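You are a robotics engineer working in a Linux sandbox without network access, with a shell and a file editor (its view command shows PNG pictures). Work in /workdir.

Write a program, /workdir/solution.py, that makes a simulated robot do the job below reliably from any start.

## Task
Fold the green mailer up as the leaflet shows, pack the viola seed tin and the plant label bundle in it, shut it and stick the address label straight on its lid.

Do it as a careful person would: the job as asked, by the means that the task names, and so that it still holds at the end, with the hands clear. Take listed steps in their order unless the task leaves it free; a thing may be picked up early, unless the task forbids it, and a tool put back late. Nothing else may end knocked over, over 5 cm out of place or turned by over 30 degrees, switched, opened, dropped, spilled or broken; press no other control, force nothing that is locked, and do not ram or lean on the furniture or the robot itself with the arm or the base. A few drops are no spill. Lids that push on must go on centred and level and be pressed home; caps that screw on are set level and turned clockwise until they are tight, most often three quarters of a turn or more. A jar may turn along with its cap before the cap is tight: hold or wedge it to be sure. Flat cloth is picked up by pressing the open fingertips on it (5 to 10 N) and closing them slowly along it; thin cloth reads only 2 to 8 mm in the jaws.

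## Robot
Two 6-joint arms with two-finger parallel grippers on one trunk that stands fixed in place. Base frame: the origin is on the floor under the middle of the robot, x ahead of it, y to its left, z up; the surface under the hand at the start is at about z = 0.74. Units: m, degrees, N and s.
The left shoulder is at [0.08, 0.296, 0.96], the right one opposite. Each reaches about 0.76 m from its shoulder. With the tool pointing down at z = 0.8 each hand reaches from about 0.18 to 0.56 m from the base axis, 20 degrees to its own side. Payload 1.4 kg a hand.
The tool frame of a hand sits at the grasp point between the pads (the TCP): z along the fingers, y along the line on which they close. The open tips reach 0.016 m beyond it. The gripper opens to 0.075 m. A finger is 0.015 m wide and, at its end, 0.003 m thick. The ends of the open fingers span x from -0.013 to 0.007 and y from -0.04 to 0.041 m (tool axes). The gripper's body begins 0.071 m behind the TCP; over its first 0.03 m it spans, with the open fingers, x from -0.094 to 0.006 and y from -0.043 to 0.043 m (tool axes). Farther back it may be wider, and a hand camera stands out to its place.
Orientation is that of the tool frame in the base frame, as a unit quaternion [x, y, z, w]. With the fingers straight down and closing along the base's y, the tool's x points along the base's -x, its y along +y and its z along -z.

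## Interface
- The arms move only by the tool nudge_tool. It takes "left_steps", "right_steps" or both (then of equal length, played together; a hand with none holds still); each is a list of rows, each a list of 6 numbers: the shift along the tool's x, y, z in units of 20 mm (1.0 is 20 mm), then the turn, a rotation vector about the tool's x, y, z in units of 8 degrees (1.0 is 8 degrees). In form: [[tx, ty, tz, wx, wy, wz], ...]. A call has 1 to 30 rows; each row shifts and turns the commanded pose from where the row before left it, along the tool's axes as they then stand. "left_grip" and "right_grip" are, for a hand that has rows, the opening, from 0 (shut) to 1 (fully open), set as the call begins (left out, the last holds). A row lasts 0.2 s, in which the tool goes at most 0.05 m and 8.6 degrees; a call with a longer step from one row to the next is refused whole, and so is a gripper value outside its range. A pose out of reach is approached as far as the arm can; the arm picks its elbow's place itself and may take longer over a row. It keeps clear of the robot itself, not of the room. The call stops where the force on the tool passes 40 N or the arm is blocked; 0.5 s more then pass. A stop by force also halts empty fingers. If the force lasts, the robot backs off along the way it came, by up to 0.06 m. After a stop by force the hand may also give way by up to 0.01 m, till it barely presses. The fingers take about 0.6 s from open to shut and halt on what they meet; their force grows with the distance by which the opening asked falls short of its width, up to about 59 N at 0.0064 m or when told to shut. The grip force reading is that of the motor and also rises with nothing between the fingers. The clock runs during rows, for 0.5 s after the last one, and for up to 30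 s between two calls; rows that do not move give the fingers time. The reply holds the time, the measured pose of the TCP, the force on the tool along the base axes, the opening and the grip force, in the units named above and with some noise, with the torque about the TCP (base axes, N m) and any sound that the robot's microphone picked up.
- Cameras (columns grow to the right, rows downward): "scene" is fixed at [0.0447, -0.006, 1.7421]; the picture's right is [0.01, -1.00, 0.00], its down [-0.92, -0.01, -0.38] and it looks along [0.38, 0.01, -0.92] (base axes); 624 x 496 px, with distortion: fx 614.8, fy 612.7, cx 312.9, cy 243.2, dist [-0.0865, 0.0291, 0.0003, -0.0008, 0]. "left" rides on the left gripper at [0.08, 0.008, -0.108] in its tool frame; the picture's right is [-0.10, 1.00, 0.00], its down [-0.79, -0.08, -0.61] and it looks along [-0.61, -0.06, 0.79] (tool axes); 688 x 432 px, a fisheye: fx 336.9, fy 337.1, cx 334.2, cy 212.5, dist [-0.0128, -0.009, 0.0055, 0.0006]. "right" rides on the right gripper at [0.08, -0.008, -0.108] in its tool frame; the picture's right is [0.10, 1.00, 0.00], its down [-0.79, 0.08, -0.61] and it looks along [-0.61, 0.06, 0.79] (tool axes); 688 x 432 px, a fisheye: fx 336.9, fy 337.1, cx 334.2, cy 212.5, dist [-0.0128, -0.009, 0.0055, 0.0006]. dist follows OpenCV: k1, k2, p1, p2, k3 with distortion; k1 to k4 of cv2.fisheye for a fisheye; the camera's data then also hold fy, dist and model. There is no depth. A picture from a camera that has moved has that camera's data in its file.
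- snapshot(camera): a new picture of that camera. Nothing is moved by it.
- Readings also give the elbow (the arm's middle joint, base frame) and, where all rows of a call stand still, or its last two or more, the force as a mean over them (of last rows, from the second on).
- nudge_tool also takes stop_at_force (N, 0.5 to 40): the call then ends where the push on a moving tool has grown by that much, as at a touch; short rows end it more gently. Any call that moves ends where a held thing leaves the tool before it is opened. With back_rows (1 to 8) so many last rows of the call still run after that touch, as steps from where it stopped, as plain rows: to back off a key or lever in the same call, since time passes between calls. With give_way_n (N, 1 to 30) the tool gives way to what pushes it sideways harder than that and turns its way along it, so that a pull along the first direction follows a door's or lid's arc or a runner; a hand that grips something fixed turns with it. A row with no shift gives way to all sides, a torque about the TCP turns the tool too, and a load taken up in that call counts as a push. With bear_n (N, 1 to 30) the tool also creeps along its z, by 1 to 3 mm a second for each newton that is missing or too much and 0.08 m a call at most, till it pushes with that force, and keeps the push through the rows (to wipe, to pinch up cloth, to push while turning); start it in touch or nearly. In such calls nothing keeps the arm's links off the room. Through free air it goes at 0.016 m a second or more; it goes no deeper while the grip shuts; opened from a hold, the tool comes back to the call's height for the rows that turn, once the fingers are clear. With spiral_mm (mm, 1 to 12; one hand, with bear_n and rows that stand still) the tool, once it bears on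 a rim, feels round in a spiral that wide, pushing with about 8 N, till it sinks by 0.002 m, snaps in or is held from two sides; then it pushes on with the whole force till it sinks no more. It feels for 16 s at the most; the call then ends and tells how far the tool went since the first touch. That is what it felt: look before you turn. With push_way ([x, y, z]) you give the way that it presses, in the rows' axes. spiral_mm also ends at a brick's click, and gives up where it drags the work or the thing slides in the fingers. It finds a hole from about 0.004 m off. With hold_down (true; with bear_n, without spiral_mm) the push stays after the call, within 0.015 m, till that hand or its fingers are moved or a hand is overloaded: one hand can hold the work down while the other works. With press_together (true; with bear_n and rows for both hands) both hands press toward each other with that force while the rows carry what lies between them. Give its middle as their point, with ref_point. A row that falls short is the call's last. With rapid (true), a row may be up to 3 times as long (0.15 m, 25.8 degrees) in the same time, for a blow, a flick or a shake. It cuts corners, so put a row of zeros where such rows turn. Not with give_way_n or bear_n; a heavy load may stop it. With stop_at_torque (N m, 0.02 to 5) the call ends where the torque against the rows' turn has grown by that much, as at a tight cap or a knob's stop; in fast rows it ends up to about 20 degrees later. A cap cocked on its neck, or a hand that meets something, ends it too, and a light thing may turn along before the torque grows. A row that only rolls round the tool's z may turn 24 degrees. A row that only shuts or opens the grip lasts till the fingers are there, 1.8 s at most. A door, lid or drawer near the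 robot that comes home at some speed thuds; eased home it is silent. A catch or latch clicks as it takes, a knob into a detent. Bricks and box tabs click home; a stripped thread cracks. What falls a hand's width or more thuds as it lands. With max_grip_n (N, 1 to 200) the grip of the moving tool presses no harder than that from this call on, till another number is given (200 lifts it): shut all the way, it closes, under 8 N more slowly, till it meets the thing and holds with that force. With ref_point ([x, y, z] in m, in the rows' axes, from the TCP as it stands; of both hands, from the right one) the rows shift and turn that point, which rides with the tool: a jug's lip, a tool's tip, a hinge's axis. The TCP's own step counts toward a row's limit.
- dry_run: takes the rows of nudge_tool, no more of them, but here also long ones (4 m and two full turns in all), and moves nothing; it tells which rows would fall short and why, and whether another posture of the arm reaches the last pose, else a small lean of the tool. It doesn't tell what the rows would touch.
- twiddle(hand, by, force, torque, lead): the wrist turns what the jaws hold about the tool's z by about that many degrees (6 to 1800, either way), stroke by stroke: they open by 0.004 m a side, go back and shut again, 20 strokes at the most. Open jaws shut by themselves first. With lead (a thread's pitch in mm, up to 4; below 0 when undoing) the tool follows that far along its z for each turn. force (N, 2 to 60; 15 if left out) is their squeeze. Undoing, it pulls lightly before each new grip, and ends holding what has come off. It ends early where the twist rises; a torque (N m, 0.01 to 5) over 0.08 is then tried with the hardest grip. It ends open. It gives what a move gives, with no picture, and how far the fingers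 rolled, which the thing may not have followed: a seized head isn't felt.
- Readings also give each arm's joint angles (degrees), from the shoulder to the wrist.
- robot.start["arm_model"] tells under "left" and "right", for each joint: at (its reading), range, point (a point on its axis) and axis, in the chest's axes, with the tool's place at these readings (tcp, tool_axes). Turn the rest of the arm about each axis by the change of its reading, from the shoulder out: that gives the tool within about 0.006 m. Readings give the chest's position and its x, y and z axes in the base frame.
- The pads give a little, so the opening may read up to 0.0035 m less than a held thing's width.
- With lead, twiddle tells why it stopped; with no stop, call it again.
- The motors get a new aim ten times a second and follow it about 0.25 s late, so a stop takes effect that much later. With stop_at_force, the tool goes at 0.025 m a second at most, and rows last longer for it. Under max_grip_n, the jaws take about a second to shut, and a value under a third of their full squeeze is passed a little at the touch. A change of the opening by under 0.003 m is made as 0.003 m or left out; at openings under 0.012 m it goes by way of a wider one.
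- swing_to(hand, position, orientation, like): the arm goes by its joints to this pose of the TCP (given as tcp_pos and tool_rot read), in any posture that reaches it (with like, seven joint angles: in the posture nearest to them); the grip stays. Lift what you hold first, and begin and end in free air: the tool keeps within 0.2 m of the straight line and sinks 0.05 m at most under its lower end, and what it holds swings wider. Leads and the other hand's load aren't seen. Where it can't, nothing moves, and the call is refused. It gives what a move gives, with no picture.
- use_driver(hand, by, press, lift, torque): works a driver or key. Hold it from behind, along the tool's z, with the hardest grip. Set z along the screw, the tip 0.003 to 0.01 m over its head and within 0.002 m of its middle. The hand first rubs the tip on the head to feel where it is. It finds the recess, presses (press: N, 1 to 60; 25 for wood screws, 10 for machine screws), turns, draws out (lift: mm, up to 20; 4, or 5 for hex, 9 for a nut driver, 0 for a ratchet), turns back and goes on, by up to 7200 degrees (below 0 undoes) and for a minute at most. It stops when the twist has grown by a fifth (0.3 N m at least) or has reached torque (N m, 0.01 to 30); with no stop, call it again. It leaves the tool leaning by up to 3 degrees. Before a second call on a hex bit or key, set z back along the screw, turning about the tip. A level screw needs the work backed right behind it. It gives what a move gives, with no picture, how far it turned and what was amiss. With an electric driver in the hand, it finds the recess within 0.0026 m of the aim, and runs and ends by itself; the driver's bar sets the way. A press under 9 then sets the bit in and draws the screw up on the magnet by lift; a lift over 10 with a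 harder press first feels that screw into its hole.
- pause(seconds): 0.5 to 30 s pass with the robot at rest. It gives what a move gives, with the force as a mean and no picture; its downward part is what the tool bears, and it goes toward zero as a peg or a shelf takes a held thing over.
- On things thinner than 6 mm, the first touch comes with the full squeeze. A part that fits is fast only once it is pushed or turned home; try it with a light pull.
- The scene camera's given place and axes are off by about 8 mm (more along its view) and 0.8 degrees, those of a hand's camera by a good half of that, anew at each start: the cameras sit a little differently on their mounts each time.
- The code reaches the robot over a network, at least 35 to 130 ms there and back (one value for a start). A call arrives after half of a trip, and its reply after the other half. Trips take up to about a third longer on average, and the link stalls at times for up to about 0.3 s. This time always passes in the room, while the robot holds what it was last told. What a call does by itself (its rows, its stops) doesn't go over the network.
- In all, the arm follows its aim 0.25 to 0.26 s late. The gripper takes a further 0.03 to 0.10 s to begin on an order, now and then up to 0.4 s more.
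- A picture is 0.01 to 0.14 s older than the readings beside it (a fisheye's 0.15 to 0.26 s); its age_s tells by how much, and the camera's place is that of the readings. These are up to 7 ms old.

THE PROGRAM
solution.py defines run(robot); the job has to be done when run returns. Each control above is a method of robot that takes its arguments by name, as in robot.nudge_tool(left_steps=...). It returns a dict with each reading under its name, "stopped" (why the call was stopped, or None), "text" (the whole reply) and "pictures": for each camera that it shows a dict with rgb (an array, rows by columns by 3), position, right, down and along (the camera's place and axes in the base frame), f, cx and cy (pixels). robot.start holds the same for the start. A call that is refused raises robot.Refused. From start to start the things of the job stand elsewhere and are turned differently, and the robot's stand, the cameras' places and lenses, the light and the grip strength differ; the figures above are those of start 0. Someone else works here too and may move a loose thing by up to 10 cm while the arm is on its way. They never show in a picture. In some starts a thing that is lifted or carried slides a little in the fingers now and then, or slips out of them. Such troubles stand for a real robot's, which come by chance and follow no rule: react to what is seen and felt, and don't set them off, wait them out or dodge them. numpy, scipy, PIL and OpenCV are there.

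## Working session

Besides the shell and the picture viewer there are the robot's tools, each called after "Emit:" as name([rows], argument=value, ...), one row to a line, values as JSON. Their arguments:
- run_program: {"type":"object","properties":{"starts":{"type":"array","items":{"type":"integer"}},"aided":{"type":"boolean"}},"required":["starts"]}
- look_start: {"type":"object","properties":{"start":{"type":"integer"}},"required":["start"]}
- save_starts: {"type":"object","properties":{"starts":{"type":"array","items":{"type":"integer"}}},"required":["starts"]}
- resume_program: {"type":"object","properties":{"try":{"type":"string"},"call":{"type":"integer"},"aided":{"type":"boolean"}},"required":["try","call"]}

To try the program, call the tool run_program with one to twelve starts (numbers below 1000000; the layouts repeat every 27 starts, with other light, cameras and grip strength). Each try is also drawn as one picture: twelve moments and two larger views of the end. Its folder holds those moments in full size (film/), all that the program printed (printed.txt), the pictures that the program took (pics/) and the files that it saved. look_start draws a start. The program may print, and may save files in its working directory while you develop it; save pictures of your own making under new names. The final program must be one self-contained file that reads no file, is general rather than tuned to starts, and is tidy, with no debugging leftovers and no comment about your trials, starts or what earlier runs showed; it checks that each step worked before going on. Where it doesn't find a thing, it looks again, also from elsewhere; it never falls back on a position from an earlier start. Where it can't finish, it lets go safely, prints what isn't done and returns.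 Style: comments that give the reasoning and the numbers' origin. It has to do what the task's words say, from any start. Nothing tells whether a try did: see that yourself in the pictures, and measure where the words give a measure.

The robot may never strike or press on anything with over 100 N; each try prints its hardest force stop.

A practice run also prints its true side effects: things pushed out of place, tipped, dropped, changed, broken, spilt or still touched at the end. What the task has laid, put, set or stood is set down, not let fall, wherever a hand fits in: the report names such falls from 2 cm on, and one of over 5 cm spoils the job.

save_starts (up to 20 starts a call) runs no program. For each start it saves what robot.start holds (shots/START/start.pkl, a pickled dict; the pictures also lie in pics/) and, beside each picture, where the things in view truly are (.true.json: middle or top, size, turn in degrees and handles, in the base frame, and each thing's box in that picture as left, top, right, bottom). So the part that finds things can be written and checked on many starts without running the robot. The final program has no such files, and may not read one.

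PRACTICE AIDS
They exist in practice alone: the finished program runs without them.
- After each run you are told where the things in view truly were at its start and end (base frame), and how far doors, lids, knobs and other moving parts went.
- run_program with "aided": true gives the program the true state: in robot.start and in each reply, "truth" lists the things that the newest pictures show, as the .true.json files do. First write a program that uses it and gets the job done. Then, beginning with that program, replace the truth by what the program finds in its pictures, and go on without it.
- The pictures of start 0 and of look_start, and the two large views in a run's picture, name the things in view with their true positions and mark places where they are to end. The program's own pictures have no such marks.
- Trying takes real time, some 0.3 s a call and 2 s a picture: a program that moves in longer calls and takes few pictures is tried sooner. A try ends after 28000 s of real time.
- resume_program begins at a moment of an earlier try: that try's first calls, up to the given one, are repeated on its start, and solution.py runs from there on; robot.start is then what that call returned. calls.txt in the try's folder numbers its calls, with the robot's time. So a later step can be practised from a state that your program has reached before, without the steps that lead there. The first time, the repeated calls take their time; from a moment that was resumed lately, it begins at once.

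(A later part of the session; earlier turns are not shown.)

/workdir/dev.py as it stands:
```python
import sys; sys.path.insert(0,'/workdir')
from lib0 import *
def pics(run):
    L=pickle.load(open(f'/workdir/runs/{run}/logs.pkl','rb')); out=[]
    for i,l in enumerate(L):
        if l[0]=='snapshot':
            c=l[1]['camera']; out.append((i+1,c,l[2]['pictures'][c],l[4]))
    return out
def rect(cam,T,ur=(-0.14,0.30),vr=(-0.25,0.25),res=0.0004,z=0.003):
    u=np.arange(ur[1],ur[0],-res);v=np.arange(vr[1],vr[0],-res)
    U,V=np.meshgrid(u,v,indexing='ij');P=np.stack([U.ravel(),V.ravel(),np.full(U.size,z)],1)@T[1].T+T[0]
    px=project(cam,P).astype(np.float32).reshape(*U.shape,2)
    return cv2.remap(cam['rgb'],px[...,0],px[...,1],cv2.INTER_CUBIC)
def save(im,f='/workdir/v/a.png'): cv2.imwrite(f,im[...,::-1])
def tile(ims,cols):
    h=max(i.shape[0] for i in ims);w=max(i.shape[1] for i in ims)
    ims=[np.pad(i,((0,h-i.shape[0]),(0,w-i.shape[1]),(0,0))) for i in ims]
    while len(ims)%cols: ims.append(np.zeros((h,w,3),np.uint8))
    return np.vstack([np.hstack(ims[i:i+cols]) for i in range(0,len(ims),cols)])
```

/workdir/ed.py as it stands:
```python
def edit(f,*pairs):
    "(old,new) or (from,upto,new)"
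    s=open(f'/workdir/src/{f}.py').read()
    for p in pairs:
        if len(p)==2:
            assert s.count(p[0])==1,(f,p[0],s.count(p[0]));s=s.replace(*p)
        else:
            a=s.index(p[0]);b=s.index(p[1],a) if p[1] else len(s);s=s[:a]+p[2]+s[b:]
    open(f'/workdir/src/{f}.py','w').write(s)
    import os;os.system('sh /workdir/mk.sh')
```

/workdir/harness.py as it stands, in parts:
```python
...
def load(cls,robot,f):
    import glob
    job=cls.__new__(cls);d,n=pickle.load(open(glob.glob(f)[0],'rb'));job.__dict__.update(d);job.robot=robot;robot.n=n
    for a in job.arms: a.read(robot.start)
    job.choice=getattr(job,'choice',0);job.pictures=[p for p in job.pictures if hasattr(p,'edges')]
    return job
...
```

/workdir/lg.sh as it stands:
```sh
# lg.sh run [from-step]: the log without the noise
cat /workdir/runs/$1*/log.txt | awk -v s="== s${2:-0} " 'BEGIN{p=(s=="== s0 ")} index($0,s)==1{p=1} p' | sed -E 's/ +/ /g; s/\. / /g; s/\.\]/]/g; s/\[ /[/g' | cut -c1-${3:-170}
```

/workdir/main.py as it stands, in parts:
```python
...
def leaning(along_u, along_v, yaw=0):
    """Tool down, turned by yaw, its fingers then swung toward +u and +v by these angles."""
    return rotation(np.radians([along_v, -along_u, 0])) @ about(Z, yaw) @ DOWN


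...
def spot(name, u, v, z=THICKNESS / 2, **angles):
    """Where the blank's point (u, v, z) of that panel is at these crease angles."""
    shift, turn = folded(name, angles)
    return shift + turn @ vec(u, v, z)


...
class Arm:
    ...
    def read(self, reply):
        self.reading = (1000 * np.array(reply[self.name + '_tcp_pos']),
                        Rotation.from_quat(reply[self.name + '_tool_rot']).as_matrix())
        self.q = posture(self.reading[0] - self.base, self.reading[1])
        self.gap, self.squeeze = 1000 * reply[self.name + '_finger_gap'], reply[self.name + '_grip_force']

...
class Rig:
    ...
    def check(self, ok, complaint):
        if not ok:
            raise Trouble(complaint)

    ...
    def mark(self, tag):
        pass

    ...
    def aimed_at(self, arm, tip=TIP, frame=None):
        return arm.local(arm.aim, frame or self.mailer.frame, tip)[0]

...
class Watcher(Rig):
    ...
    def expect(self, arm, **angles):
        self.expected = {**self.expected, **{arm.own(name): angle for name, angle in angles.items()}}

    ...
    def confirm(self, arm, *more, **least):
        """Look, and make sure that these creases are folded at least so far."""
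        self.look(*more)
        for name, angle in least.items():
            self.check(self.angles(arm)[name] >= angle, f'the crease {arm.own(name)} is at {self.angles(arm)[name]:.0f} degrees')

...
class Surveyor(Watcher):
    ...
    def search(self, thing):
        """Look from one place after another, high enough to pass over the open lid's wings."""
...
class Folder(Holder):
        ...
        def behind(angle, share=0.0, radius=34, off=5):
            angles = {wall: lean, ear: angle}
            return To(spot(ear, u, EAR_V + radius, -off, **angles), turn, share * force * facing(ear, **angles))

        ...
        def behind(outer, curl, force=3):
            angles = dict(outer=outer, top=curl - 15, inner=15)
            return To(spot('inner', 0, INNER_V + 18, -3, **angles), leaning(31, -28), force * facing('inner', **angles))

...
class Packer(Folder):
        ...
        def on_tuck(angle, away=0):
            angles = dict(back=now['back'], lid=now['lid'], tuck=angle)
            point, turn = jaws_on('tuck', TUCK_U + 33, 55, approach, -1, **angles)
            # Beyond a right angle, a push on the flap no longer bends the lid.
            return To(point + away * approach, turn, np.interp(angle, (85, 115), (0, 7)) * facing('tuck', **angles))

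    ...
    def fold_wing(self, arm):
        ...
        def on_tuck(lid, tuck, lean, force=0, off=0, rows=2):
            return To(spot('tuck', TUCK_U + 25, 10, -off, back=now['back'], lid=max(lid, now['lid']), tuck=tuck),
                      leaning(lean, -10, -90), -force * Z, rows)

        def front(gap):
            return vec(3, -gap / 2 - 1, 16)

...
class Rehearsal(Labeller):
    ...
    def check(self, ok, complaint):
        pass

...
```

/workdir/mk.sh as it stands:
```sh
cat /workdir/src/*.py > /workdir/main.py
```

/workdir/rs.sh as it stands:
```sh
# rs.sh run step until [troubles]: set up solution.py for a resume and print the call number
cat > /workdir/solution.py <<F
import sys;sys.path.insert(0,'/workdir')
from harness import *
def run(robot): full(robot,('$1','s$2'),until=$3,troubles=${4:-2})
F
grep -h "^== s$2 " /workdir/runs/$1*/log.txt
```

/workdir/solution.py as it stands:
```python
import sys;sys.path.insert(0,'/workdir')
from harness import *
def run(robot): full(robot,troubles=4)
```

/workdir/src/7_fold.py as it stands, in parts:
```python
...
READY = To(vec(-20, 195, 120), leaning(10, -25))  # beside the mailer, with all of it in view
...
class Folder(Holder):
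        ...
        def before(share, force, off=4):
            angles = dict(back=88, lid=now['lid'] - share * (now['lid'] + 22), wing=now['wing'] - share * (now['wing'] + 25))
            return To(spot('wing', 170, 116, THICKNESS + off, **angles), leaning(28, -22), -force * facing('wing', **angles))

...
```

```bash
cd /workdir; for d in runs/10[346]_* runs/111_*; do echo -n "$(basename $d) "; sh lg.sh $(basename $d) 13 | grep -E " (press|43|fork|60|in) " | head -5 | sed -E 's/^[0-9]+ //; s/ (r|l)(iw|lw|wt)=[0-9]+//g; s/ fw=[0-9]+//; s/\|.*//' | tr '\n' ' '; echo; done
```

```text
103_start0 press l=21 tf=115  43 bw=91 l=29   ! 539 stopped in row 4 (left hand): the held thing left the tool; the commanded pose is now the measured one fork l=50  60 l=60  
103_start1 press tf=115 l=17  43 l=27  fork l=47   ! 576 stopped in row 4 (left hand): the held thing left the tool; the commanded pose is now the measured one 60 l=60  
103_start3 press l=10 tf=116  43 l=26 tf=113  fork l=47 tf=115  60 l=60 tf=112  in l=79 tf=104  
103_start4 press tf=116 l=19  43 l=27  fork l=46  60 l=59  in tf=106 l=77  
103_start5 press l=13 tf=116  43 l=27 bw=91   ! 517 stopped in row 4 (right hand): the held thing left the tool; the commanded pose is now the measured one fork l=47  60 l=60 tf=113  
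103_start6 press l=12 tf=116  43 l=24 bw=91  fork l=48 tf=110  60 l=62 tf=106  in l=78 tf=99  
104_start10 press tf=115 l=12  43 l=24   ! 681 stopped in row 4 (right hand): the held thing left the tool; the commanded pose is now the measured one fork l=46  60 l=58  
104_start11 press tf=116 l=13  43 tf=111 l=30  fork tf=115 l=48  60 tf=112 l=62  in tf=105 l=78  
104_start12 press tf=125 l=7  43 bw=91 l=18   ! 515 stopped in row 3 (left hand): the held thing left the tool; the commanded pose is now the measured one fork tf=135 l=29  60 tf=130 l=49  
104_start13 
104_start14 press l=7 tf=122  43 l=24 tf=116   ! 534 stopped in row 3 (left hand): the held thing left the tool; the commanded pose is now the measured one fork l=39 tf=129  60 l=56 tf=125  
104_start15 
104_start16 
104_start17 press l=13 tf=116  43 l=25   ! 574 stopped in row 4 (left hand): the held thing left the tool; the commanded pose is now the measured one fork l=38 tf=126  60 l=57 tf=120  
104_start2 press l=6 tf=125  43 l=20   ! 520 stopped in row 4 (right hand): the held thing left the tool; the commanded pose is now the measured one fork l=29 tf=140  60 l=48  
104_start7 press tf=120 l=7  43 bw=91 tf=116 l=23   ! 541 stopped in row 4 (right hand): the held thing left the tool; the commanded pose is now the measured one fork tf=132 l=34  60 tf=128 l=55  
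104_start8 press tf=119 l=13  43 tf=116 l=24   ! 571 stopped in row 5 (left hand): the held thing left the tool; the commanded pose is now the measured one fork tf=130 l=37  60 tf=125 l=55  
104_start9 press tf=123 l=8  43 tf=120 l=20   ! 590 stopped in row 4 (left hand): the held thing left the tool; the commanded pose is now the measured one fork tf=132 l=35  60 tf=127 l=57  
106_start13 press l=10 tf=120  43 l=24 tf=116   ! 505 stopped in row 5 (right hand): the held thing left the tool; the commanded pose is now the measured one fork l=38 tf=128  60 l=56 tf=123  
106_start15 
106_start16 press tf=116 l=13  43 tf=113 l=25   ! 577 stopped in row 4 (left hand): the held thing left the tool; the commanded pose is now the measured one fork tf=116 l=47  60 tf=112 l=61  
106_start18 press tf=116 l=16  43 bw=91 l=26  fork l=35 tf=128  60 l=50 tf=125  in l=73 tf=117  
106_start19 press tf=116 l=13  43 tf=112 l=26   ! 543 stopped in row 3 (right hand): the held thing left the tool; the commanded pose is now the measured one fork l=49  60 tf=106 l=63  
106_start20 press l=20 tf=116  43 l=29 tf=112   ! 580 stopped in row 3 (right hand): the held thing left the tool; the commanded pose is now the measured one fork l=49  60 l=62 tf=108  
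106_start21 press tf=123 l=11  43 tf=120 l=22   ! 555 stopped in row 4 (left hand): the held thing left the tool; the commanded pose is now the measured one fork tf=132 l=35  60 tf=126 l=55  
106_start22 press l=12 tf=120  43 l=27 tf=112   ! 517 stopped in row 4 (left hand): the held thing left the tool; the commanded pose is now the measured one fork l=40 tf=127  60 l=58 tf=122  
106_start23 press l=13 tf=116  43 l=26   ! 548 stopped in row 4 (left hand): the held thing left the tool; the commanded pose is now the measured one fork l=49  60 l=63 tf=112  
106_start24 
106_start25 press l=9 tf=123  43 l=25 tf=116   ! 573 stopped in row 3 (left hand): the held thing left the tool; the commanded pose is now the measured one fork l=36 tf=133  60 l=53 tf=130  
106_start26 press tf=124 l=7  43 l=19 bw=91  fork tf=136 l=31  60 l=46  in l=70  
111_start12 press l=8 tf=123  43 l=19 bw=91   ! 558 stopped in row 4 (left hand): the held thing left the tool; the commanded pose is now the measured one fork l=32 tf=132  60 l=53 tf=126  
111_start14 press tf=122 l=8  43 tf=113 l=27   ! 514 stopped in row 4 (left hand): the held thing left the tool; the commanded pose is now the measured one fork tf=128 l=40  60 tf=122 l=58  
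111_start15 press tf=116 l=18  43 tf=110 l=28   ! 622 stopped in row 3 (right hand): the held thing left the tool; the commanded pose is now the measured one fork tf=112 l=47  60 tf=109 l=60  
111_start17 press l=19 tf=116  43 l=29   ! 557 stopped in row 4 (left hand): the held thing left the tool; the commanded pose is now the measured one fork l=53 tf=102  60 l=59  
111_start24 press tf=115 l=18  43 bw=91 l=27  fork l=47  60 tf=112 l=61  in tf=105 l=78  
111_start26 press l=9 tf=122  43 l=25 tf=118   ! 528 stopped in row 4 (left hand): the held thing left the tool; the commanded pose is now the measured one fork l=36 tf=132  60 l=55 tf=128  
111_start7 press l=11 tf=116  43 l=24 bw=91  fork l=44   ! 601 stopped in row 4 (right hand): the held thing left the tool; the commanded pose is now the measured one 60 l=58  
111_start8 press l=16 tf=120  43 l=29 tf=116   ! 671 stopped in row 3 (left hand): the held thing left the tool; the commanded pose is now the measured one fork l=41 tf=132  60 l=56  
111_start9 press l=8 tf=124  43 l=21 bw=91   ! 565 stopped in row 4 (left hand): the held thing left the tool; the commanded pose is now the measured one fork l=32 tf=136  60 l=53  
```

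```bash
cd /workdir && cat > w1.py <<'E'
import pickle,glob,sys,re
for d in sorted(glob.glob('runs/10[346]_*')+glob.glob('runs/111_*')):
    try: L=pickle.load(open(d+'/logs.pkl','rb'))
    except Exception: continue
    txt=open(d+'/log.txt').read();c={int(a):int(b) for a,b in re.findall(r'== s(\d+) .*call (\d+)',txt)}
    if 13 not in c: continue
    out=[]
    for side,s in(('left',11),('right',12)):
        v=[(n,t['now']) for name,k,r,n in L if name=='snapshot' for t in r.get('truth',[]) if t['name']==f'green mailer {side} lid wing' and 'now' in t]
        b=[a for n,a in v if n<c[s]][-1:];m=[a for n,a in v if c[s]<=n<c[s+1]];e=[a for n,a in v if c[s]<=n<=c[13]+3][-1:]
        out.append(f'{side[0]} {b[0]:4.0f} {max(m):4.0f} {e[0]:4.0f}')
    lk=re.findall(r'LOOK.*',txt[txt.index('== s11'):txt.index('== s13')])
    got=' '.join(re.findall(r'[lr]lw=\d+(?=\s|$)',' '.join(lk)))
    p=re.search(r' press .*?tf=(\d+)',txt[txt.index('== s13'):])
    print(d[5:].ljust(12),*out,'press',p and p.group(1),'|',got)
E
python w1.py
```

```text
103_start0   l   -4  163   85 r   -1  172  103 press 115 | llw=100 llw=100 llw=94 rlw=106
103_start1   l    1  161   87 r   -3  171  102 press 115 | llw=33 llw=98 llw=98 llw=90 rlw=104
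103_start3   l   -3  164   87 r    0  166  100 press 116 | llw=100 rlw=102
103_start4   l    1  170   86 r   -4  170  102 press 116 | llw=105 llw=104 llw=95 rlw=103
103_start5   l   -4  157   86 r  -10  166   99 press 116 | llw=96 llw=94 rlw=101
103_start6   l   -3  170   87 r  -10  164   99 press 116 | llw=102 llw=102 llw=94 rlw=101
104_start10  l    1  164   88 r  -10  169  101 press 115 | llw=101 llw=101 llw=93 rlw=103
104_start11  l   -3  164   86 r   -1  167  100 press 116 | llw=101 llw=100 llw=92 rlw=101
104_start12  l    3  169   88 r  -10  166  100 press 125 | llw=104 llw=105 llw=94 rlw=102
104_start14  l    1  165   88 r   -4  162   95 press 122 | llw=100 rlw=99
104_start17  l    5  164   87 r   -6  163   98 press 116 | llw=101 llw=100 llw=92 rlw=98
104_start2   l   -5  167   88 r  -10  161   96 press 125 | llw=103 llw=101 llw=93 rlw=96
104_start7   l    1  165   87 r  -16  166  100 press 120 | llw=101 llw=101 llw=92 rlw=100
104_start8   l   -0  165   88 r  -10  167   99 press 119 | llw=101 llw=100 llw=92 rlw=99
104_start9   l    5  167   87 r   -1  164   99 press 123 | llw=102 llw=90 rlw=101
106_start13  l    1  169   88 r   -9  171  103 press 120 | llw=102 llw=102 llw=93 rlw=106
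106_start16  l   -1  165   88 r   -1  167  100 press 116 | llw=102 llw=98 rlw=100
106_start18  l  -11  169   88 r   -1  162   98 press 116 | llw=103 llw=101 llw=92 rlw=100
106_start19  l    3  168   86 r   -1  166  100 press 116 | llw=104 llw=103 llw=94 rlw=102
106_start20  l    1  168   88 r  -17  168  100 press 116 | llw=103 llw=102 llw=93 rlw=103
106_start21  l    5  167   88 r  -12  169  101 press 123 | llw=101 llw=102 llw=92 rlw=99
106_start22  l    0  164   87 r   -9  163   98 press 120 | llw=100 llw=99 llw=91 rlw=99
106_start23  l    1  166   87 r   -9  167  100 press 116 | llw=102 llw=101 llw=90 rlw=100
106_start25  l    5  166   88 r   -8  163   98 press 123 | llw=102 llw=91 rlw=99
106_start26  l    5  170   88 r   -9  163   98 press 124 | llw=103 llw=103 llw=91 rlw=100
111_start12  l    5  170   88 r  -11  160   96 press 123 | llw=104 llw=104 llw=94 rlw=98
111_start14  l    2  166   88 r   -5  159   96 press 122 | llw=101 llw=99 llw=92 rlw=97
111_start15  l  -15  171   88 r   -4  164   98 press 116 | llw=105 llw=94 llw=94 rlw=102
111_start17  l    1  167   86 r   -4  163   98 press 116 | llw=103 llw=103 llw=93 rlw=101
111_start24  l    3  169   87 r   -1  168  102 press 115 | llw=102 llw=102 llw=94 rlw=102
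111_start26  l    5  167   88 r   -8  170  102 press 122 | llw=101 llw=100 rlw=106
111_start7   l   -5  165   88 r  -11  169  102 press 116 | llw=101 llw=101 llw=92 rlw=102
111_start8   l    1  169   88 r  -12  162   97 press 120 | llw=102 llw=102 llw=93 rlw=98
111_start9   l  -14  168   86 r   -1  164   98 press 124 | llw=103 llw=90 llw=90 rlw=101
```

```bash
cd /workdir && python - <<'E'
from ed import edit
edit('8_pack',
("    def fold_wing(self, arm):\n","    def fold_wing(self, arm, farthest=145):\n        \"\"\"It should come to rest at a right angle: beyond 95 degrees it is in the tuck flap's way.\"\"\"\n"),
("self.expect(arm, wing=98)","self.expect(arm, wing=92)"),
("np.linspace(8, 158, 16)], still=1)","np.linspace(8, farthest, 15)], still=1)"),
("behind(a, (a - 90) / 70) for a in np.linspace(158, 90, 5)]","behind(a, (a - 85) / (farthest - 85)) for a in np.linspace(farthest, 85, 5)]"),
("behind(85, 0, 20).point","behind(80, 0, 20).point"),
("self.confirm(arm, wing=82)","self.confirm(arm, wing=80)"),
("""        self.go(arm, on_tuck(74, 118, 34, 3, rows=3), tip=front(28), still=1)
        self.mark('in')
""","""        for gap in (28, 22, 16):  # a flap that has landed on the wall's top keeps the hand up, and is bent more
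            self.go(arm, on_tuck(74, 118, 34, 3, rows=3), tip=front(28), gap=gap, still=1)
            self.mark('in')
            if inside := self.at(arm)[2] < self.aimed_at(arm)[2] + 11:
                break
        self.check(inside, 'the tuck flap did not clear the front wall')
"""))
E
sh rs.sh 111_start17 13 13 1; for s in 7 8 26; do grep -B3 -A2 "force on the tool" runs/111_start$s/log.txt | cut -c1-170; echo; done; sh lg.sh 111_start8 9 | head -14; sh lg.sh 111_start12 8 | head -12
```

```text
== s13 shut the lid call 538 clock 1049.5 MB 465
137 LOOK [384 125  14] l=4 POSE [ 3.7 -2.8 -0.2]
141   edge3  | d [-3.  3.] 0 L[-82 111   4][-4  3  1]g25.5 R[-65 102   9][-3  0 -1]g75.0
144   prised rfe=75 | d [-3.  4.] 0 L[-81 111   4][-3  2  1]g25.5 R[-65  67  57][-4 -2  0]g75.0
  ! 145 stopped in row 4 (left hand): the force on the tool passed its limit at 44 N (the readings are from after the stop); the commanded
145 TROUBLE While trying to fold the front wall: a move stopped in row 4 (left hand): the force on the tool passed its limit at 44 N (the readings are from after the stop
165 LOOK [382 126  14] bw=79 rfe=36
   plan [382. 126.  14.] Rroom=6
--
306   seat fw=93 lfe=95 lbe=93 | d [1. 3.] 0 L[-59  63  48][-3  1  2]g0.0 R[ 6 31  3][-2 -2  0]g41.0
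311   pinched fw=88 llw=10 | d [1. 3.] -1 L[ 81 103 116][1 1 2]g2.1 R[ 6 31  3][-2 -2  0]g41.0
313   seat llw=-9 bw=92 | d [1. 3.] 0 L[ 51 103 119][-1  1  1]g2.1 R[ 6 31  4][-2 -2  1]g41.0
  ! 315 stopped in row 1 (right hand): the force on the tool passed its limit at 40 N (the readings are from after the stop); the commande
319 LOOK [429  73  10] fw=91 bw=84 lfe=103 lbe=99 llw=-3 ERR lfe=103(95)
326   edge9 fw=88 lfe=95 liw=0 lbe=93 | d [-1.  3.] 0 L[  4 184  14][-4  0  0]g75.0 R[ 4 26  4][ 0 -7  1]g41.4

261   seat fw=93 lbe=100 bw=70 rbe=96 | d [ 2. -3.] -1 L[-58  63  48][-2  1  2]g0.0 R[ 6 35  5][-1  0  2]g40.5
266   pinched fw=88 llw=10 | d [ 2. -3.] -1 L[ 86 102 114][1 0 1]g2.1 R[ 7 35  5][-1  0  2]g40.5
268   seat l=6 bw=90 llw=-9 | d [ 2. -3.] -1 L[ 54 103 118][3 1 0]g2.1 R[ 7 35  5][-1  0  2]g40.5
  ! 270 stopped in row 1 (right hand): the force on the tool passed its limit at 40 N (the readings are from after the stop); the commande
274 LOOK [440  77  10] fw=91 bw=83 lbe=104 llw=0
280   edge7 fw=88 lbe=100 | d [-1. -3.] 0 L[  4 182  15][-5 -2  1]g75.0 R[ 3 31  5][ 0 -4  2]g40.8

245   seat fw=93 lbe=101 | d [2. 0.] 0 L[-60  63  51][-4  1  4]g0.0 R[ 1 35  3][-7  1  0]g40.7
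250   pinched llw=13 fw=87 | d [ 3. -0.] 0 L[ 90 102 112][2 1 0]g2.1 R[ 2 35  3][-6  1  0]g40.7
252   seat llw=-9 bw=92 | d [ 3. -0.] -1 L[ 52 102 119][1 0 1]g2.1 R[ 2 35  3][-6  1  0]g40.7
  ! 254 stopped in row 1 (right hand): the force on the tool passed its limit at 40 N (the readings are from after the stop); the commande
258 LOOK [415 108  14] bw=84 lbe=106 llw=-5 rlw=-1
265   edge9 lbe=101 | d [0. 0.] 0 L[  4 182  15][-5 -2  1]g75.0 R[-2 30  4][-5 -5  1]g41.0

== s9 pack the label bundle call 492 clock 961.9 MB 475
 plan [405 -17 11] Llid=14
 plan -> [400 -45 28]
497 pinched | d [-2 -1] 0 L[-14 91 30][1 1 0]g8.8
505 LOOK [401 -46 28] 
 plan [401 -46 28] Lchest=5 Llid=3
510 gripped | d [-3 -0] 1 L[101 463 5][0 0 -2]g0.0 R[-64 184 119][-1 0 -1]g30.2
510 TROUBLE While trying to pack the label bundle: the jaws missed the plant label bundle.
529 LOOK [401 -46 28] 
 plan [401 -46 28] Lchest=5 Llid=3
539 gripped | d [-3 0] 1 L[59 531 7][-1 0 0]g21.3
543 above | d [1 -5] -2 L[-19 -6 82][2 -1 0]g21.3
545 seated | d [1 -6] -2 L[-25 -4 12][0 1 2]g21.3
549 score 0.80 [1.5 -0.6 0 ] | d [0 -6] -3 L[-22 -5 93][-1 0 -4]g27.3
== s8 pack the seed tin call 383 clock 753.5 MB 482
388 gripped | d [-3 0] 0 L[-137 409 16][-3 1 9]g0.0
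388 TROUBLE While trying to pack the seed tin: the jaws missed the viola seed tin.
407 LOOK [424 -4 -7] 
414 gripped | d [-2 1] 0 L[-147 447 6][-1 -1 -1]g54.2
419 above | d [-2 1] 0 L[-4 -10 84][-1 0 -2]g54.2
421 seated | d [-2 0] 0 L[16 -13 17][1 -3 1]g54.2
424 pushed | d [-2 1] 0 L[16 -11 18][0 -1 0]g42.3
428 score 0.77 [8.3 -5.3 0 ] | d [-2 0] 0 L[-1 -11 103][1 -1 1]g42.3
433 LOOK [425 -3 -7] 
== s9 pack the label bundle call 433 clock 835.5 MB 482
 plan [425 -3 -7] Llid=15
```

Emit:
resume_program(try="111_start17", call=538, aided=true)

```text
start 17: the program ran to its end; ended at 1114 s after 36 calls; force stops 0; side effects: none; picture: runs/112_start17/film.png
truly, at the start (base frame, m): green mailer middle [0.328, 0.018, 0.741], turned -81.0 degrees; viola seed tin middle [0.374, 0.387, 0.748], turned 14.0 degrees; green mailer inside top [0.332, 0.019, 0.743], turned -81.0 degrees; plant label bundle middle [0.445, 0.254, 0.748], turned 43.0 degrees; address label middle [0.491, -0.346, 0.815], turned -94.0 degrees; green mailer right outer wall middle [0.347, -0.104, 0.741], turned to -0.0 degrees (shut 90.0, open 0.0); green mailer right wall top middle [0.352, -0.138, 0.741], turned to 0.0 degrees (shut 90.0, open 0.0); green mailer right front ear middle [0.263, -0.106, 0.741], turned to -0.0 degrees (shut 90.0, open 0.0); green mailer left inner wall middle [0.299, 0.207, 0.741], turned to 0.0 degrees (shut 90.0, open 0.0); green mailer right inner wall middle [0.357, -0.171, 0.741], turned to 0.0 degrees (shut 90.0, open 0.0); green mailer left wall top middle [0.304, 0.174, 0.741], turned to 0.0 degrees (shut 90.0, open 0.0); green mailer right back ear middle [0.427, -0.082, 0.741], turned to 0.0 degrees (shut 90.0, open 0.0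); green mailer left back ear middle [0.393, 0.143, 0.741], turned to 0.0 degrees (shut 90.0, open 0.0); green mailer left outer wall middle [0.309, 0.141, 0.741], turned to -0.0 degrees (shut 90.0, open 0.0); green mailer front wall middle [0.245, 0.006, 0.741], turned to 0.0 degrees (shut 90.0, open 0.0); green mailer left lid wing middle [0.477, 0.146, 0.741], turned to 0.0 degrees (shut 90.0, open 0.0)
truly, at the end (base frame, m): green mailer middle [0.387, 0.025, 0.741], turned -86.0 degrees; address label middle [0.491, -0.346, 0.815], turned -94.0 degrees; green mailer left wall top middle [0.38, 0.115, 0.803], turned to 78.7 degrees (shut 90.0, open 0.0); green mailer right wall top middle [0.395, -0.065, 0.802], turned to 91.8 degrees (shut 90.0, open 0.0); green mailer left outer wall middle [0.38, 0.118, 0.772], turned to 89.7 degrees (shut 90.0, open 0.0); green mailer left lid wing middle [0.382, 0.107, 0.778], turned to 89.0 degrees (shut 90.0, open 0.0); green mailer left inner wall middle [0.381, 0.111, 0.774], turned to 100.5 degrees (shut 90.0, open 0.0); green mailer right outer wall middle [0.395, -0.068, 0.772], turned to 89.6 degrees (shut 90.0, open 0.0); green mailer right inner wall middle [0.394, -0.061, 0.772], turned to 87.6 degrees (shut 90.0, open 0.0); green mailer right lid wing middle [0.395, -0.054, 0.778], turned to 97.9 degrees (shut 90.0, open 0.0); green mailer lid middle [0.388, 0.025, 0.8], turned to 91.4 degrees (shut 90.0, open 0.0); green mailer tuck flap middle [0.337, 0.021, 0.771], turned to 88.2 degrees (shut 90.0, open 0.0); green mailer front wall middle [0.334, 0.021, 0.772], turned to 89.2 degrees (shut 90.0, open 0.0); green mailer back wall middle [0.44, 0.029, 0.772], turned to 91.2 degrees (shut 90.0, open 0.0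); label feeder middle [0.531, -0.349, 0.777], turned -94.0 degrees; cover card middle [0.358, 0.535, 0.751], turned -89.0 degrees
truly, parts that move: green mailer right outer wall turns from 90 (shut) to 0 (open) degrees: -0 at the start, -4.8 to 90.5 on the way, 89.6 at the end; green mailer right wall top turns from 90 (shut) to 0 (open) degrees: 0 at the start, -0.3 to 99 on the way, 91.8 at the end; green mailer right front ear turns from 90 (shut) to 0 (open) degrees: -0 at the start, -33.7 to 156.7 on the way, 89.5 at the end; green mailer left inner wall turns from 90 (shut) to 0 (open) degrees: 0 at the start, 0 to 111 on the way, 100.5 at the end; green mailer right inner wall turns from 90 (shut) to 0 (open) degrees: 0 at the start, -0.1 to 110.3 on the way, 87.6 at the end; green mailer left wall top turns from 90 (shut) to 0 (open) degrees: 0 at the start, 0 to 89.5 on the way, 78.7 at the end; green mailer right back ear turns from 90 (shut) to 0 (open) degrees: 0 at the start, -27.8 to 164.2 on the way, 89.5 at the end; green mailer left back ear turns from 90 (shut) to 0 (open) degrees: 0 at the start, -27.8 to 166.4 on the way, 89.5 at the end
```

```bash
cd /workdir && sh lg.sh 112_start17; cat > w2.py <<'E'
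import pickle,sys,numpy as np
run,a,b=sys.argv[1],int(sys.argv[2]),int(sys.argv[3])
import glob
L=pickle.load(open(glob.glob(f'runs/{run}*')[0]+'/logs.pkl','rb'))
for name,k,r,n in L:
    if a<=n<=b and name!='snapshot':
        print(n,name,{x:(len(v) if 'steps' in x else np.round(v,2)) for x,v in k.items() if x not in('position','orientation','hand')},'L',r['left_force'],'R',r['right_force'],[round(x) for x in r['left_joint angles']],[round(x) for x in r['right_joint angles']],(r['stopped'] or '')[:30])
E
python w2.py 111_start7 138 146; python w2.py 111_start7 308 316; python w2.py 111_start26 247 255;  python w2.py 106_start25 100 100; grep -B4 "force on the tool" runs/106_start25/log.txt | cut -c1-150
```

```text
== s13 shut the lid call 538 clock 0 MB 104
 plan [401 -1 1] Lj2=5
 plan -> [390 30 4]
543 pinched fw=89 rwt=92 llw=86 rlw=98 | d [1 -7] 0 L[-14 88 30][1 -1 0]g8.9
551 LOOK [387 28 4] rwt=82 POSE [-0.7 4.1 0.2] ERR tf=76(69)
554 press rwt=92 l=20 tf=116 | d [1 -4] 0 L[21 8 143][-13 3 -14]g40.0
556 43 l=28 | d [1 -4] 0 L[-5 7 125][7 2 2]g40.3
 ! 557 stopped in row 5 (left hand): the held thing left the tool; the commanded pose is now the measured one
559 fork l=49 | d [3 -4] 0 L[-20 8 110][-4 3 -3]g28.1
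561 60 l=61 | d [3 -4] 0 L[-28 8 95][-3 4 -2]g27.8
563 in l=78 tf=109 | d [4 -5] 0 L[-35 8 72][-4 3 -4]g27.8
565 half l=82 tf=96 | d [4 -5] 0 L[-37 7 68][0 3 -7]g34.0
567 upright l=85 llw=89 | d [-2 -4] 1 L[-49 9 71][-3 4 -10]g51.8
569 pressed l=91 tf=88 | d [-2 -4] 1 L[-50 7 61][-2 3 -6]g51.8
574 LOOK [385 28 5] fw=92 l=89 tf=96 rwt=82 POSE [-0.1 3.8 0.1] ERR tf=96(88)
138 nudge_tool {'right_grip': np.float64(1.0), 'right_steps': 6} L [-3.1, 0.9, 25.1] R [-1.0, -1.1, 0.6] [23, 9, 0, 157, -4, 84, -49] [39, 35, 0, 102, 25, 81, 39] 
139 nudge_tool {'right_steps': 6} L [-3.5, 1.6, 23.8] R [1.6, 0.0, 6.9] [23, 9, 0, 157, -4, 84, -49] [40, 40, 0, 104, 20, 81, 40] 
140 nudge_tool {'right_steps': 4, 'left_steps': 4} L [-3.8, 2.4, 32.5] R [0.0, -3.5, -0.2] [24, 8, 0, 161, -10, 84, -46] [41, 40, 0, 103, 20, 81, 41] 
142 nudge_tool {'right_steps': 3, 'left_steps': 3} L [-0.6, 6.0, 22.6] R [2.2, -10.6, -0.3] [24, 8, 0, 159, -7, 84, -48] [41, 40, 0, 102, 20, 81, 41] 
143 nudge_tool {'right_steps': 12, 'left_steps': 12} L [-3.7, 4.4, 29.1] R [-1.7, -4.6, 3.8] [24, 8, 0, 160, -8, 85, -46] [45, 37, 0, 95, 30, 82, 45] 
145 nudge_tool {'right_steps': 5, 'left_steps': 5} L [0.3, 0.3, 4.0] R [-0.2, 0.0, 0.2] [24, 7, 0, 160, -10, 86, -46] [43, 33, 0, 99, 31, 82, 42] stopped in row 4 (left hand): 
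146 nudge_tool {'left_steps': 4, 'right_steps': 4} L [-2.1, 0.8, 2.5] R [-1.2, -1.5, 0.3] [24, 7, 0, 160, -10, 86, -46] [43, 33, 0, 98, 31, 82, 42] 
308 nudge_tool {'left_grip': np.float64(0.55), 'left_steps': 12} L [1.2, -0.2, -0.4] R [-5.0, -0.7, 20.7] [-11, 35, 0, 83, 62, 37, -73] [46, 46, 0, 98, 2, 103, 28] 
309 nudge_tool {'left_steps': 8} L [-0.3, 0.4, 0.4] R [-4.2, -0.4, 20.5] [-3, 36, 0, 92, 41, 37, -59] [46, 46, 0, 98, 2, 103, 28] 
310 nudge_tool {'left_grip': np.float64(0.0), 'max_grip_n': np.int64(50), 'left_steps': 5} L [1.8, 1.2, 0.5] R [-3.8, -1.9, 20.2] [-3, 35, 0, 94, 40, 37, -59] [46, 46, 0, 98, 2, 103, 28] 
312 nudge_tool {'left_steps': 7} L [3.5, 2.1, -1.1] R [-3.8, -1.3, 21.0] [-2, 31, 0, 100, 47, 36, -92] [46, 46, 0, 98, 2, 103, 28] 
314 nudge_tool {'left_steps': 3} L [-3.0, 1.7, -1.5] R [-4.8, -1.5, 22.7] [-3, 35, 0, 93, 50, 36, -84] [46, 46, 0, 98, 2, 103, 28] 
315 nudge_tool {'left_grip': np.float64(0.4), 'left_steps': 6} L [0.6, 0.1, 0.2] R [-0.4, -0.4, -0.5] [-3, 35, 0, 93, 50, 36, -84] [46, 46, 0, 97, 0, 104, 28] stopped in row 1 (right hand):
316 nudge_tool {'left_grip': np.float64(0.4), 'left_steps': 8, 'right_steps': 8} L [0.6, -1.1, 0.4] R [-1.6, 0.1, 21.0] [-10, 35, 0, 82, 71, 36, -97] [46, 46, 0, 98, 0, 103, 28] 
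247 nudge_tool {'left_grip': np.float64(0.55), 'left_steps': 11} L [-3.1, -2.4, -0.3] R [-5.1, -2.2, 22.8] [-15, 33, 0, 86, 61, 40, -68] [49, 48, 0, 94, 6, 103, 31] 
248 nudge_tool {'left_steps': 8} L [-0.4, 0.8, 1.4] R [-5.7, -2.0, 22.9] [-7, 35, 0, 95, 40, 40, -55] [49, 48, 0, 94, 6, 103, 31] 
249 nudge_tool {'left_grip': np.float64(0.0), 'max_grip_n': np.int64(50), 'left_steps': 5} L [1.6, 1.4, -1.1] R [-4.6, -2.2, 22.9] [-7, 33, 0, 98, 38, 40, -54] [49, 48, 0, 94, 5, 103, 31] 
251 nudge_tool {'left_steps': 9} L [2.8, 2.2, -1.6] R [-4.3, -1.5, 22.7] [-6, 26, 0, 107, 44, 38, -90] [49, 48, 0, 94, 5, 104, 31] 
253 nudge_tool {'left_steps': 3} L [-3.4, 1.5, -0.3] R [-6.0, -2.8, 24.5] [-6, 30, 0, 100, 47, 38, -83] [49, 48, 0, 94, 5, 104, 31] 
254 nudge_tool {'left_grip': np.float64(0.4), 'left_steps': 6} L [-0.3, -0.9, 0.6] R [0.2, -0.4, 0.4] [-6, 30, 0, 100, 47, 38, -82] [49, 47, 0, 93, 4, 104, 31] stopped in row 1 (right hand):
255 nudge_tool {'left_grip': np.float64(0.4), 'left_steps': 8, 'right_steps': 8} L [-1.5, -1.3, -0.7] R [-5.7, -2.8, 23.5] [-14, 30, 0, 90, 68, 40, -97] [48, 48, 0, 93, 6, 103, 31] 
100 nudge_tool {'right_grip': np.float64(0.0), 'max_grip_n': np.int64(200), 'right_steps': 4} L [1.7, 0.2, 0.4] R [-2.0, -1.0, 1.0] [5, 5, 0, 126, 30, 69, 14] [12, 40, 0, 104, 24, 60, 5] 
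   plan [387.  10.  11.] Llid=2 Rj5=3 Rroom=6 Rmotor=13
   plan -> [400. -90. -20.]
126 LOOK [410 -84 -17] l=-6 tf=5 llw=-9
   plan [410. -84. -17.] Rlid=4
  ! 128 stopped in row 9 (right hand): the force on the tool passed its limit at 42 N (the readings are from after the stop); the commande
128 TROUBLE While trying to fold the front wall: a move stopped in row 9 (right hand): the force on the tool passed its limit at 42 N (the readings ar
```

```bash
cd /workdir && python w2.py 106_start25 127 129; sh lg.sh 111_start15 12 | head -9; sh lg.sh 111_start8 7 | head -24; cat fm.py; ls runs/106_start25/film | head -20; cat pc.py
```

```text
127 nudge_tool {'right_grip': np.float64(0.35), 'right_steps': 14} L [1.5, -0.8, -1.1] R [-1.5, -0.1, 1.0] [19, 32, 0, 90, 44, 67, 5] [32, 9, 0, 151, -3, 88, -41] 
128 nudge_tool {'right_steps': 9} L [-0.8, -0.3, 0.1] R [-0.9, -0.5, 3.3] [19, 32, 0, 90, 44, 67, 5] [32, 14, 0, 152, -10, 89, -41] stopped in row 9 (right hand):
129 nudge_tool {'left_steps': 4, 'right_steps': 4} L [-2.4, 0.0, -0.8] R [-1.4, -0.4, 3.2] [19, 32, 0, 90, 44, 67, 5] [32, 14, 0, 152, -10, 89, -41] 
== s12 fold the right wing call 549 clock 1070.3 MB 475
 plan [391 39 7] Rj2=3 Rj3=2
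 plan -> [380 0 -8]
554 pinched llw=89 liw=88 fw=90 lwt=93 | d [-8 3] 2 L[-13 93 28][2 4 -2]g8.8
562 LOOK [385 7 -9] fw=92 llw=94 lwt=82 liw=98 POSE [7.6 0.1 -2.4]
566 pinched llw=88 liw=89 fw=90 lwt=92 | d [-7 -1] 2 L[-12 91 30][3 1 0]g9.0
569 LOOK [385 7 -9] fw=92 llw=94 lwt=82 liw=98 POSE [7.2 1 -2.5]
572 wing llw=88 liw=87 rlw=22 tf=56 l=12 fw=90 lwt=93 | d [-7 -1] 2 L[-14 91 26][1 2 -4]g9.0 R[68 59 137][36 12 23]g0.0
580 LOOK [383 6 -11] fw=92 l=5 lwt=82 liw=98 POSE [7.5 0 -2.6]
== s7 fold the other side wall call 323 clock 673.9 MB 475
 plan [443 75 10] Rroom=10
 plan -> [400 135 -4]
330 pinched fw=88 | d [-1 -4] 0 L[-11 88 32][4 -2 2]g8.8
338 LOOK [394 135 -4] fw=91
342 pinched fw=88 | d [1 -1] 0 L[-10 90 33][5 1 3]g8.8
345 LOOK [394 135 -5] fw=91 rbe=99
348 lid fw=88 rlw=-41 rbe=95 | d [1 -1] 0 L[-13 90 29][3 1 -1]g8.9 R[101 120 114][14 5 5]g0.0
352 LOOK [396 133 -5] fw=91 tf=9 rbe=102 rlw=11 ERR rlw=11(5)
355 lid fw=88 rlw=-38 rbe=95 | d [0 1] 0 L[-14 92 29][4 1 -1]g8.9 R[99 119 112][12 4 3]g0.0
359 LOOK [397 134 -5] fw=91 tf=3 rbe=103 rlw=6
362 lid fw=88 rlw=-44 rbe=95 | d [-0 0] 0 L[-15 91 29][5 1 -1]g8.9 R[98 119 112][11 4 3]g0.0
366 LOOK [398 134 -5] fw=91 l=8 rbe=102 rlw=4
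373 edge9 fw=88 rbe=95 | d [0 -0] 0 L[-14 88 30][6 -2 0]g9.0 R[4 182 14][-4 -2 0]g75.0
376 prised rwt=9 | d [2 0] 1 L[-14 89 29][6 -1 -1]g8.9 R[3 124 88][-6 -9 -2]g75.0
379 LOOK [400 133 -3] fw=91 tf=10 rfe=96 rbe=101 rlw=8 rwt=1 riw=9 ERR rwt=1(9) riw=9(3)
383 pinched fw=88 riw=13 rwt=21 rfe=91 | d [2 -1] 0 L[-13 89 29][7 -2 -1]g8.9 R[2 191 28][2 -1 2]g2.3
385 top riw=19 rlw=5 rwt=24 row=48 | d [3 4] 1 L[-13 91 29][7 0 -1]g9.6 R[4 121 112][4 28 4]g3.0
390 LOOK [401 136 -3] fw=91 tf=1 rfe=96 row=26 rwt=9 riw=11
390 TROUBLE While trying to fold the other side wall: the crease outer_r is at 26 degrees.
409 LOOK [401 133 -3] rfe=92 rwt=17 riw=2
413 pinched fw=88 riw=7 rwt=12 | d [1 -2] 0 L[-11 89 31][4 -1 1]g8.8
416 LOOK [402 131 -3] fw=91 rwt=18 riw=2
419 lid l=4 fw=88 riw=7 rlw=-49 rbe=95 | d [-1 0] 0 L[-16 91 27][0 -1 -3]g8.8 R[98 116 111][11 1 2]g0.0
"fm.py run:film-index ...: tile film frames"
import sys,glob
from dev import *
ims=[]
for a in sys.argv[1:]:
    r,i=a.split(':');d=glob.glob(f'/workdir/runs/{r}')[0];ims.append(cv2.imread(sorted(glob.glob(d+'/film/*.png'))[int(i)])[:,70:570,::-1])
save(tile(ims,3))
00_0s.png
01_706s.png
02_854s.png
03_938s.png
04_1089s.png
05_1113s.png
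06_1192s.png
07_1221s.png
08_1265s.png
09_1302s.png
10_1310s.png
11_1317s.png
"pc.py run:n[:cam] ... tile the program's pictures of log call n (or the last before), cropped about the mailer"
import sys,glob,re,os,pickle
from dev import *
ims=[]
for a in sys.argv[1:]:
    r,n,*c=a.split(':');c=c[0] if c else 'scene'
    d=glob.glob(f'/workdir/runs/{r}*')[0];fs=sorted(glob.glob(f'{d}/pics/*_{c}.png'),key=lambda f:int(os.path.basename(f).split('_')[0]))
    ns=[m for name,k,_,m in pickle.load(open(d+'/logs.pkl','rb')) if name=='snapshot' and k['camera']==c]
    fs=fs[-len(ns):];i=max(i for i,m in enumerate(ns) if m<=int(n));im=cv2.imread(fs[i])[...,::-1];print(ns[i],os.path.basename(fs[i]),end='; ')
    ims.append(cv2.resize(im[90:450,110:530],None,fx=1.3,fy=1.3,interpolation=cv2.INTER_CUBIC) if c=='scene' else cv2.resize(im,(546,343)))
save(tile(ims,min(3,len(ims))))
```

```bash
cd /workdir && cat > w3.py <<'E'
import pickle,glob,sys,re
for d in sorted(sum([glob.glob(f'runs/{r}_*') for r in sys.argv[1:]],[])):
    try: L=pickle.load(open(d+'/logs.pkl','rb'))
    except Exception: continue
    txt=open(d+'/log.txt').read();c={int(a):int(b) for a,b in re.findall(r'== s(\d+) .*call (\d+)',txt)}
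    if 8 not in c: continue
    def tr(name,n): 
        v=[t['now'] for nm,k,r,m in L if nm=='snapshot' and m<=n for t in r.get('truth',[]) if t['name']=='green mailer '+name and 'now' in t]
        return round(v[-1]) if v else None
    part=txt[txt.index('== s7'):txt.index('== s8')]
    m=re.search(r'(\d+) +edge\d',part);n=int(m.group(1))
    t=re.search(r'\d+ +top (.*)',part).group(1)
    side='left' if 'low=' in t else 'right'
    print(d[5:].ljust(12),side[0],'pushes',len(re.findall(r'\d+ +lid ',part[:m.start()])),'lid',tr('lid',c[7]),'->',tr('lid',n),'wing',tr(side+' lid wing',c[7]),'->',tr(side+' lid wing',n),'top',re.search(r'[lr]ow=\d+',t).group(0))
E
python w3.py 103 104 106 111
```

```text
103_start0   l pushes 0 lid 3 -> 3 wing -2 -> -2 top low=74
103_start1   r pushes 0 lid 5 -> 5 wing -4 -> -4 top row=78
103_start3   r pushes 0 lid 1 -> 0 wing 0 -> 0 top row=84
103_start4   r pushes 0 lid 6 -> 6 wing -4 -> -4 top row=77
103_start5   r pushes 1 lid 6 -> -2 wing -1 -> -10 top row=82
103_start6   r pushes 1 lid 5 -> -2 wing -1 -> -10 top row=86
104_start10  r pushes 1 lid 8 -> -2 wing 15 -> -11 top row=86
104_start11  r pushes 1 lid 8 -> -2 wing -1 -> -1 top row=85
104_start12  r pushes 1 lid 4 -> -2 wing 0 -> -10 top row=85
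104_start14  r pushes 1 lid 5 -> -2 wing 0 -> -5 top row=85Traceback (most recent call last):
  File "/workdir/w3.py", line 11, in <module>
    m=re.search(r'(\d+) +edge\d',part);n=int(m.group(1))
                                             ^^^^^^^
AttributeError: 'NoneType' object has no attribute 'group'
```

```bash
cd /workdir && sed -i "s/;n=int(m.group(1))/\n    if not m: continue\n    n=int(m.group(1))/" w3.py && python w3.py 104 106 111 | tail -n +5
```

```text
104_start2   r pushes 1 lid 6 -> -2 wing 0 -> -11 top row=82
104_start7   r pushes 1 lid 3 -> -1 wing -1 -> -17 top row=87
104_start8   r pushes 1 lid 6 -> 8 wing -4 -> -10 top row=79
104_start9   l pushes 0 lid 1 -> 1 wing -1 -> -1 top low=79
106_start13  r pushes 1 lid 6 -> -2 wing -1 -> -10 top row=84
106_start16  r pushes 0 lid 1 -> 1 wing -1 -> -1 top row=78
106_start18  l pushes 1 lid 6 -> 7 wing -4 -> -20 top low=77
106_start19  l pushes 0 lid 3 -> 3 wing -3 -> -3 top low=78
106_start20  r pushes 1 lid 6 -> 7 wing -4 -> -17 top row=78
106_start21  r pushes 1 lid 5 -> -2 wing -1 -> -12 top row=87
106_start22  r pushes 1 lid 6 -> -2 wing -1 -> -9 top row=84
106_start23  r pushes 1 lid 6 -> -2 wing 0 -> -9 top row=85
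106_start25  r pushes 1 lid 5 -> -2 wing 0 -> -8 top row=83
106_start26  r pushes 1 lid 5 -> -1 wing -1 -> -9 top row=82
111_start12  r pushes 1 lid 3 -> -1 wing 0 -> -11 top row=83
111_start14  r pushes 1 lid 6 -> -2 wing -1 -> -5 top row=85
111_start15  l pushes 1 lid 6 -> 8 wing 19 -> -15 top low=79
111_start17  r pushes 0 lid 6 -> 6 wing -5 -> -5 top row=76
111_start24  l pushes 0 lid 3 -> 4 wing -4 -> -4 top low=78
111_start26  r pushes 1 lid 4 -> -1 wing 0 -> -8 top row=86
111_start7   r pushes 1 lid 3 -> -1 wing 0 -> -11 top row=88
111_start8   r pushes 3 lid 6 -> 10 wing -4 -> 4 top row=48
111_start9   l pushes 1 lid 3 -> 2 wing 21 -> -16 top low=78
```

```bash
cd /workdir && python - <<'E'
from ed import edit
edit('7_fold',
("spot('wing', 170, 116, THICKNESS + off, **angles), leaning(28, -22)","spot('wing', 170, 107, THICKNESS + off, **angles), leaning(28, -22)"),
("        self.go(arm, before(0.5, 0), To(vec(20, 135, 130)), READY)\n",
"""        # Outward first: a finger that has slid off the wing's end would pull it forward again.
        self.go(arm, before(0.8, 0), To(before(0.8, 0).point + vec(0, 50, 15)), To(vec(20, 165, 130)), READY)
"""))
edit('4_rig',("'force': arm not in moving and stops < 2,","'force': arm.push[2] < -10 and stops < 2,"),
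("def after_stop(self, reason, moving, stops):","def after_stop(self, reason, stops):"),
("self.after_stop(reply['stopped'], paths, stops)","self.after_stop(reply['stopped'], stops)"))
E
sh rs.sh 111_start8 7 13 2; grep -n "push" src/7_fold.py | grep -n "bearing" | head
```

```text
== s7 fold the other side wall call 323 clock 673.9 MB 475
10:130:        bearing = helper.push[2] * Z
14:137:                       helper: [To(push=bearing - force / 3 * Y, rows=3)]}, tip=PAD, still=1)
15:141:        self.move({arm: [To(push=vec(0, -thrust, -2), rows=3)], helper: [To(push=bearing - thrust / 2 * Y, rows=3)]}, tip=PAD)
17:147:                   helper: [To(push=bearing - t * np.cos(np.radians(a)) / 2 * Y, rows=1) for a, t in zip(slopes, thrusts)]},
19:151:                   helper: [To(push=bearing, rows=2)]}, tip=PAD)
```

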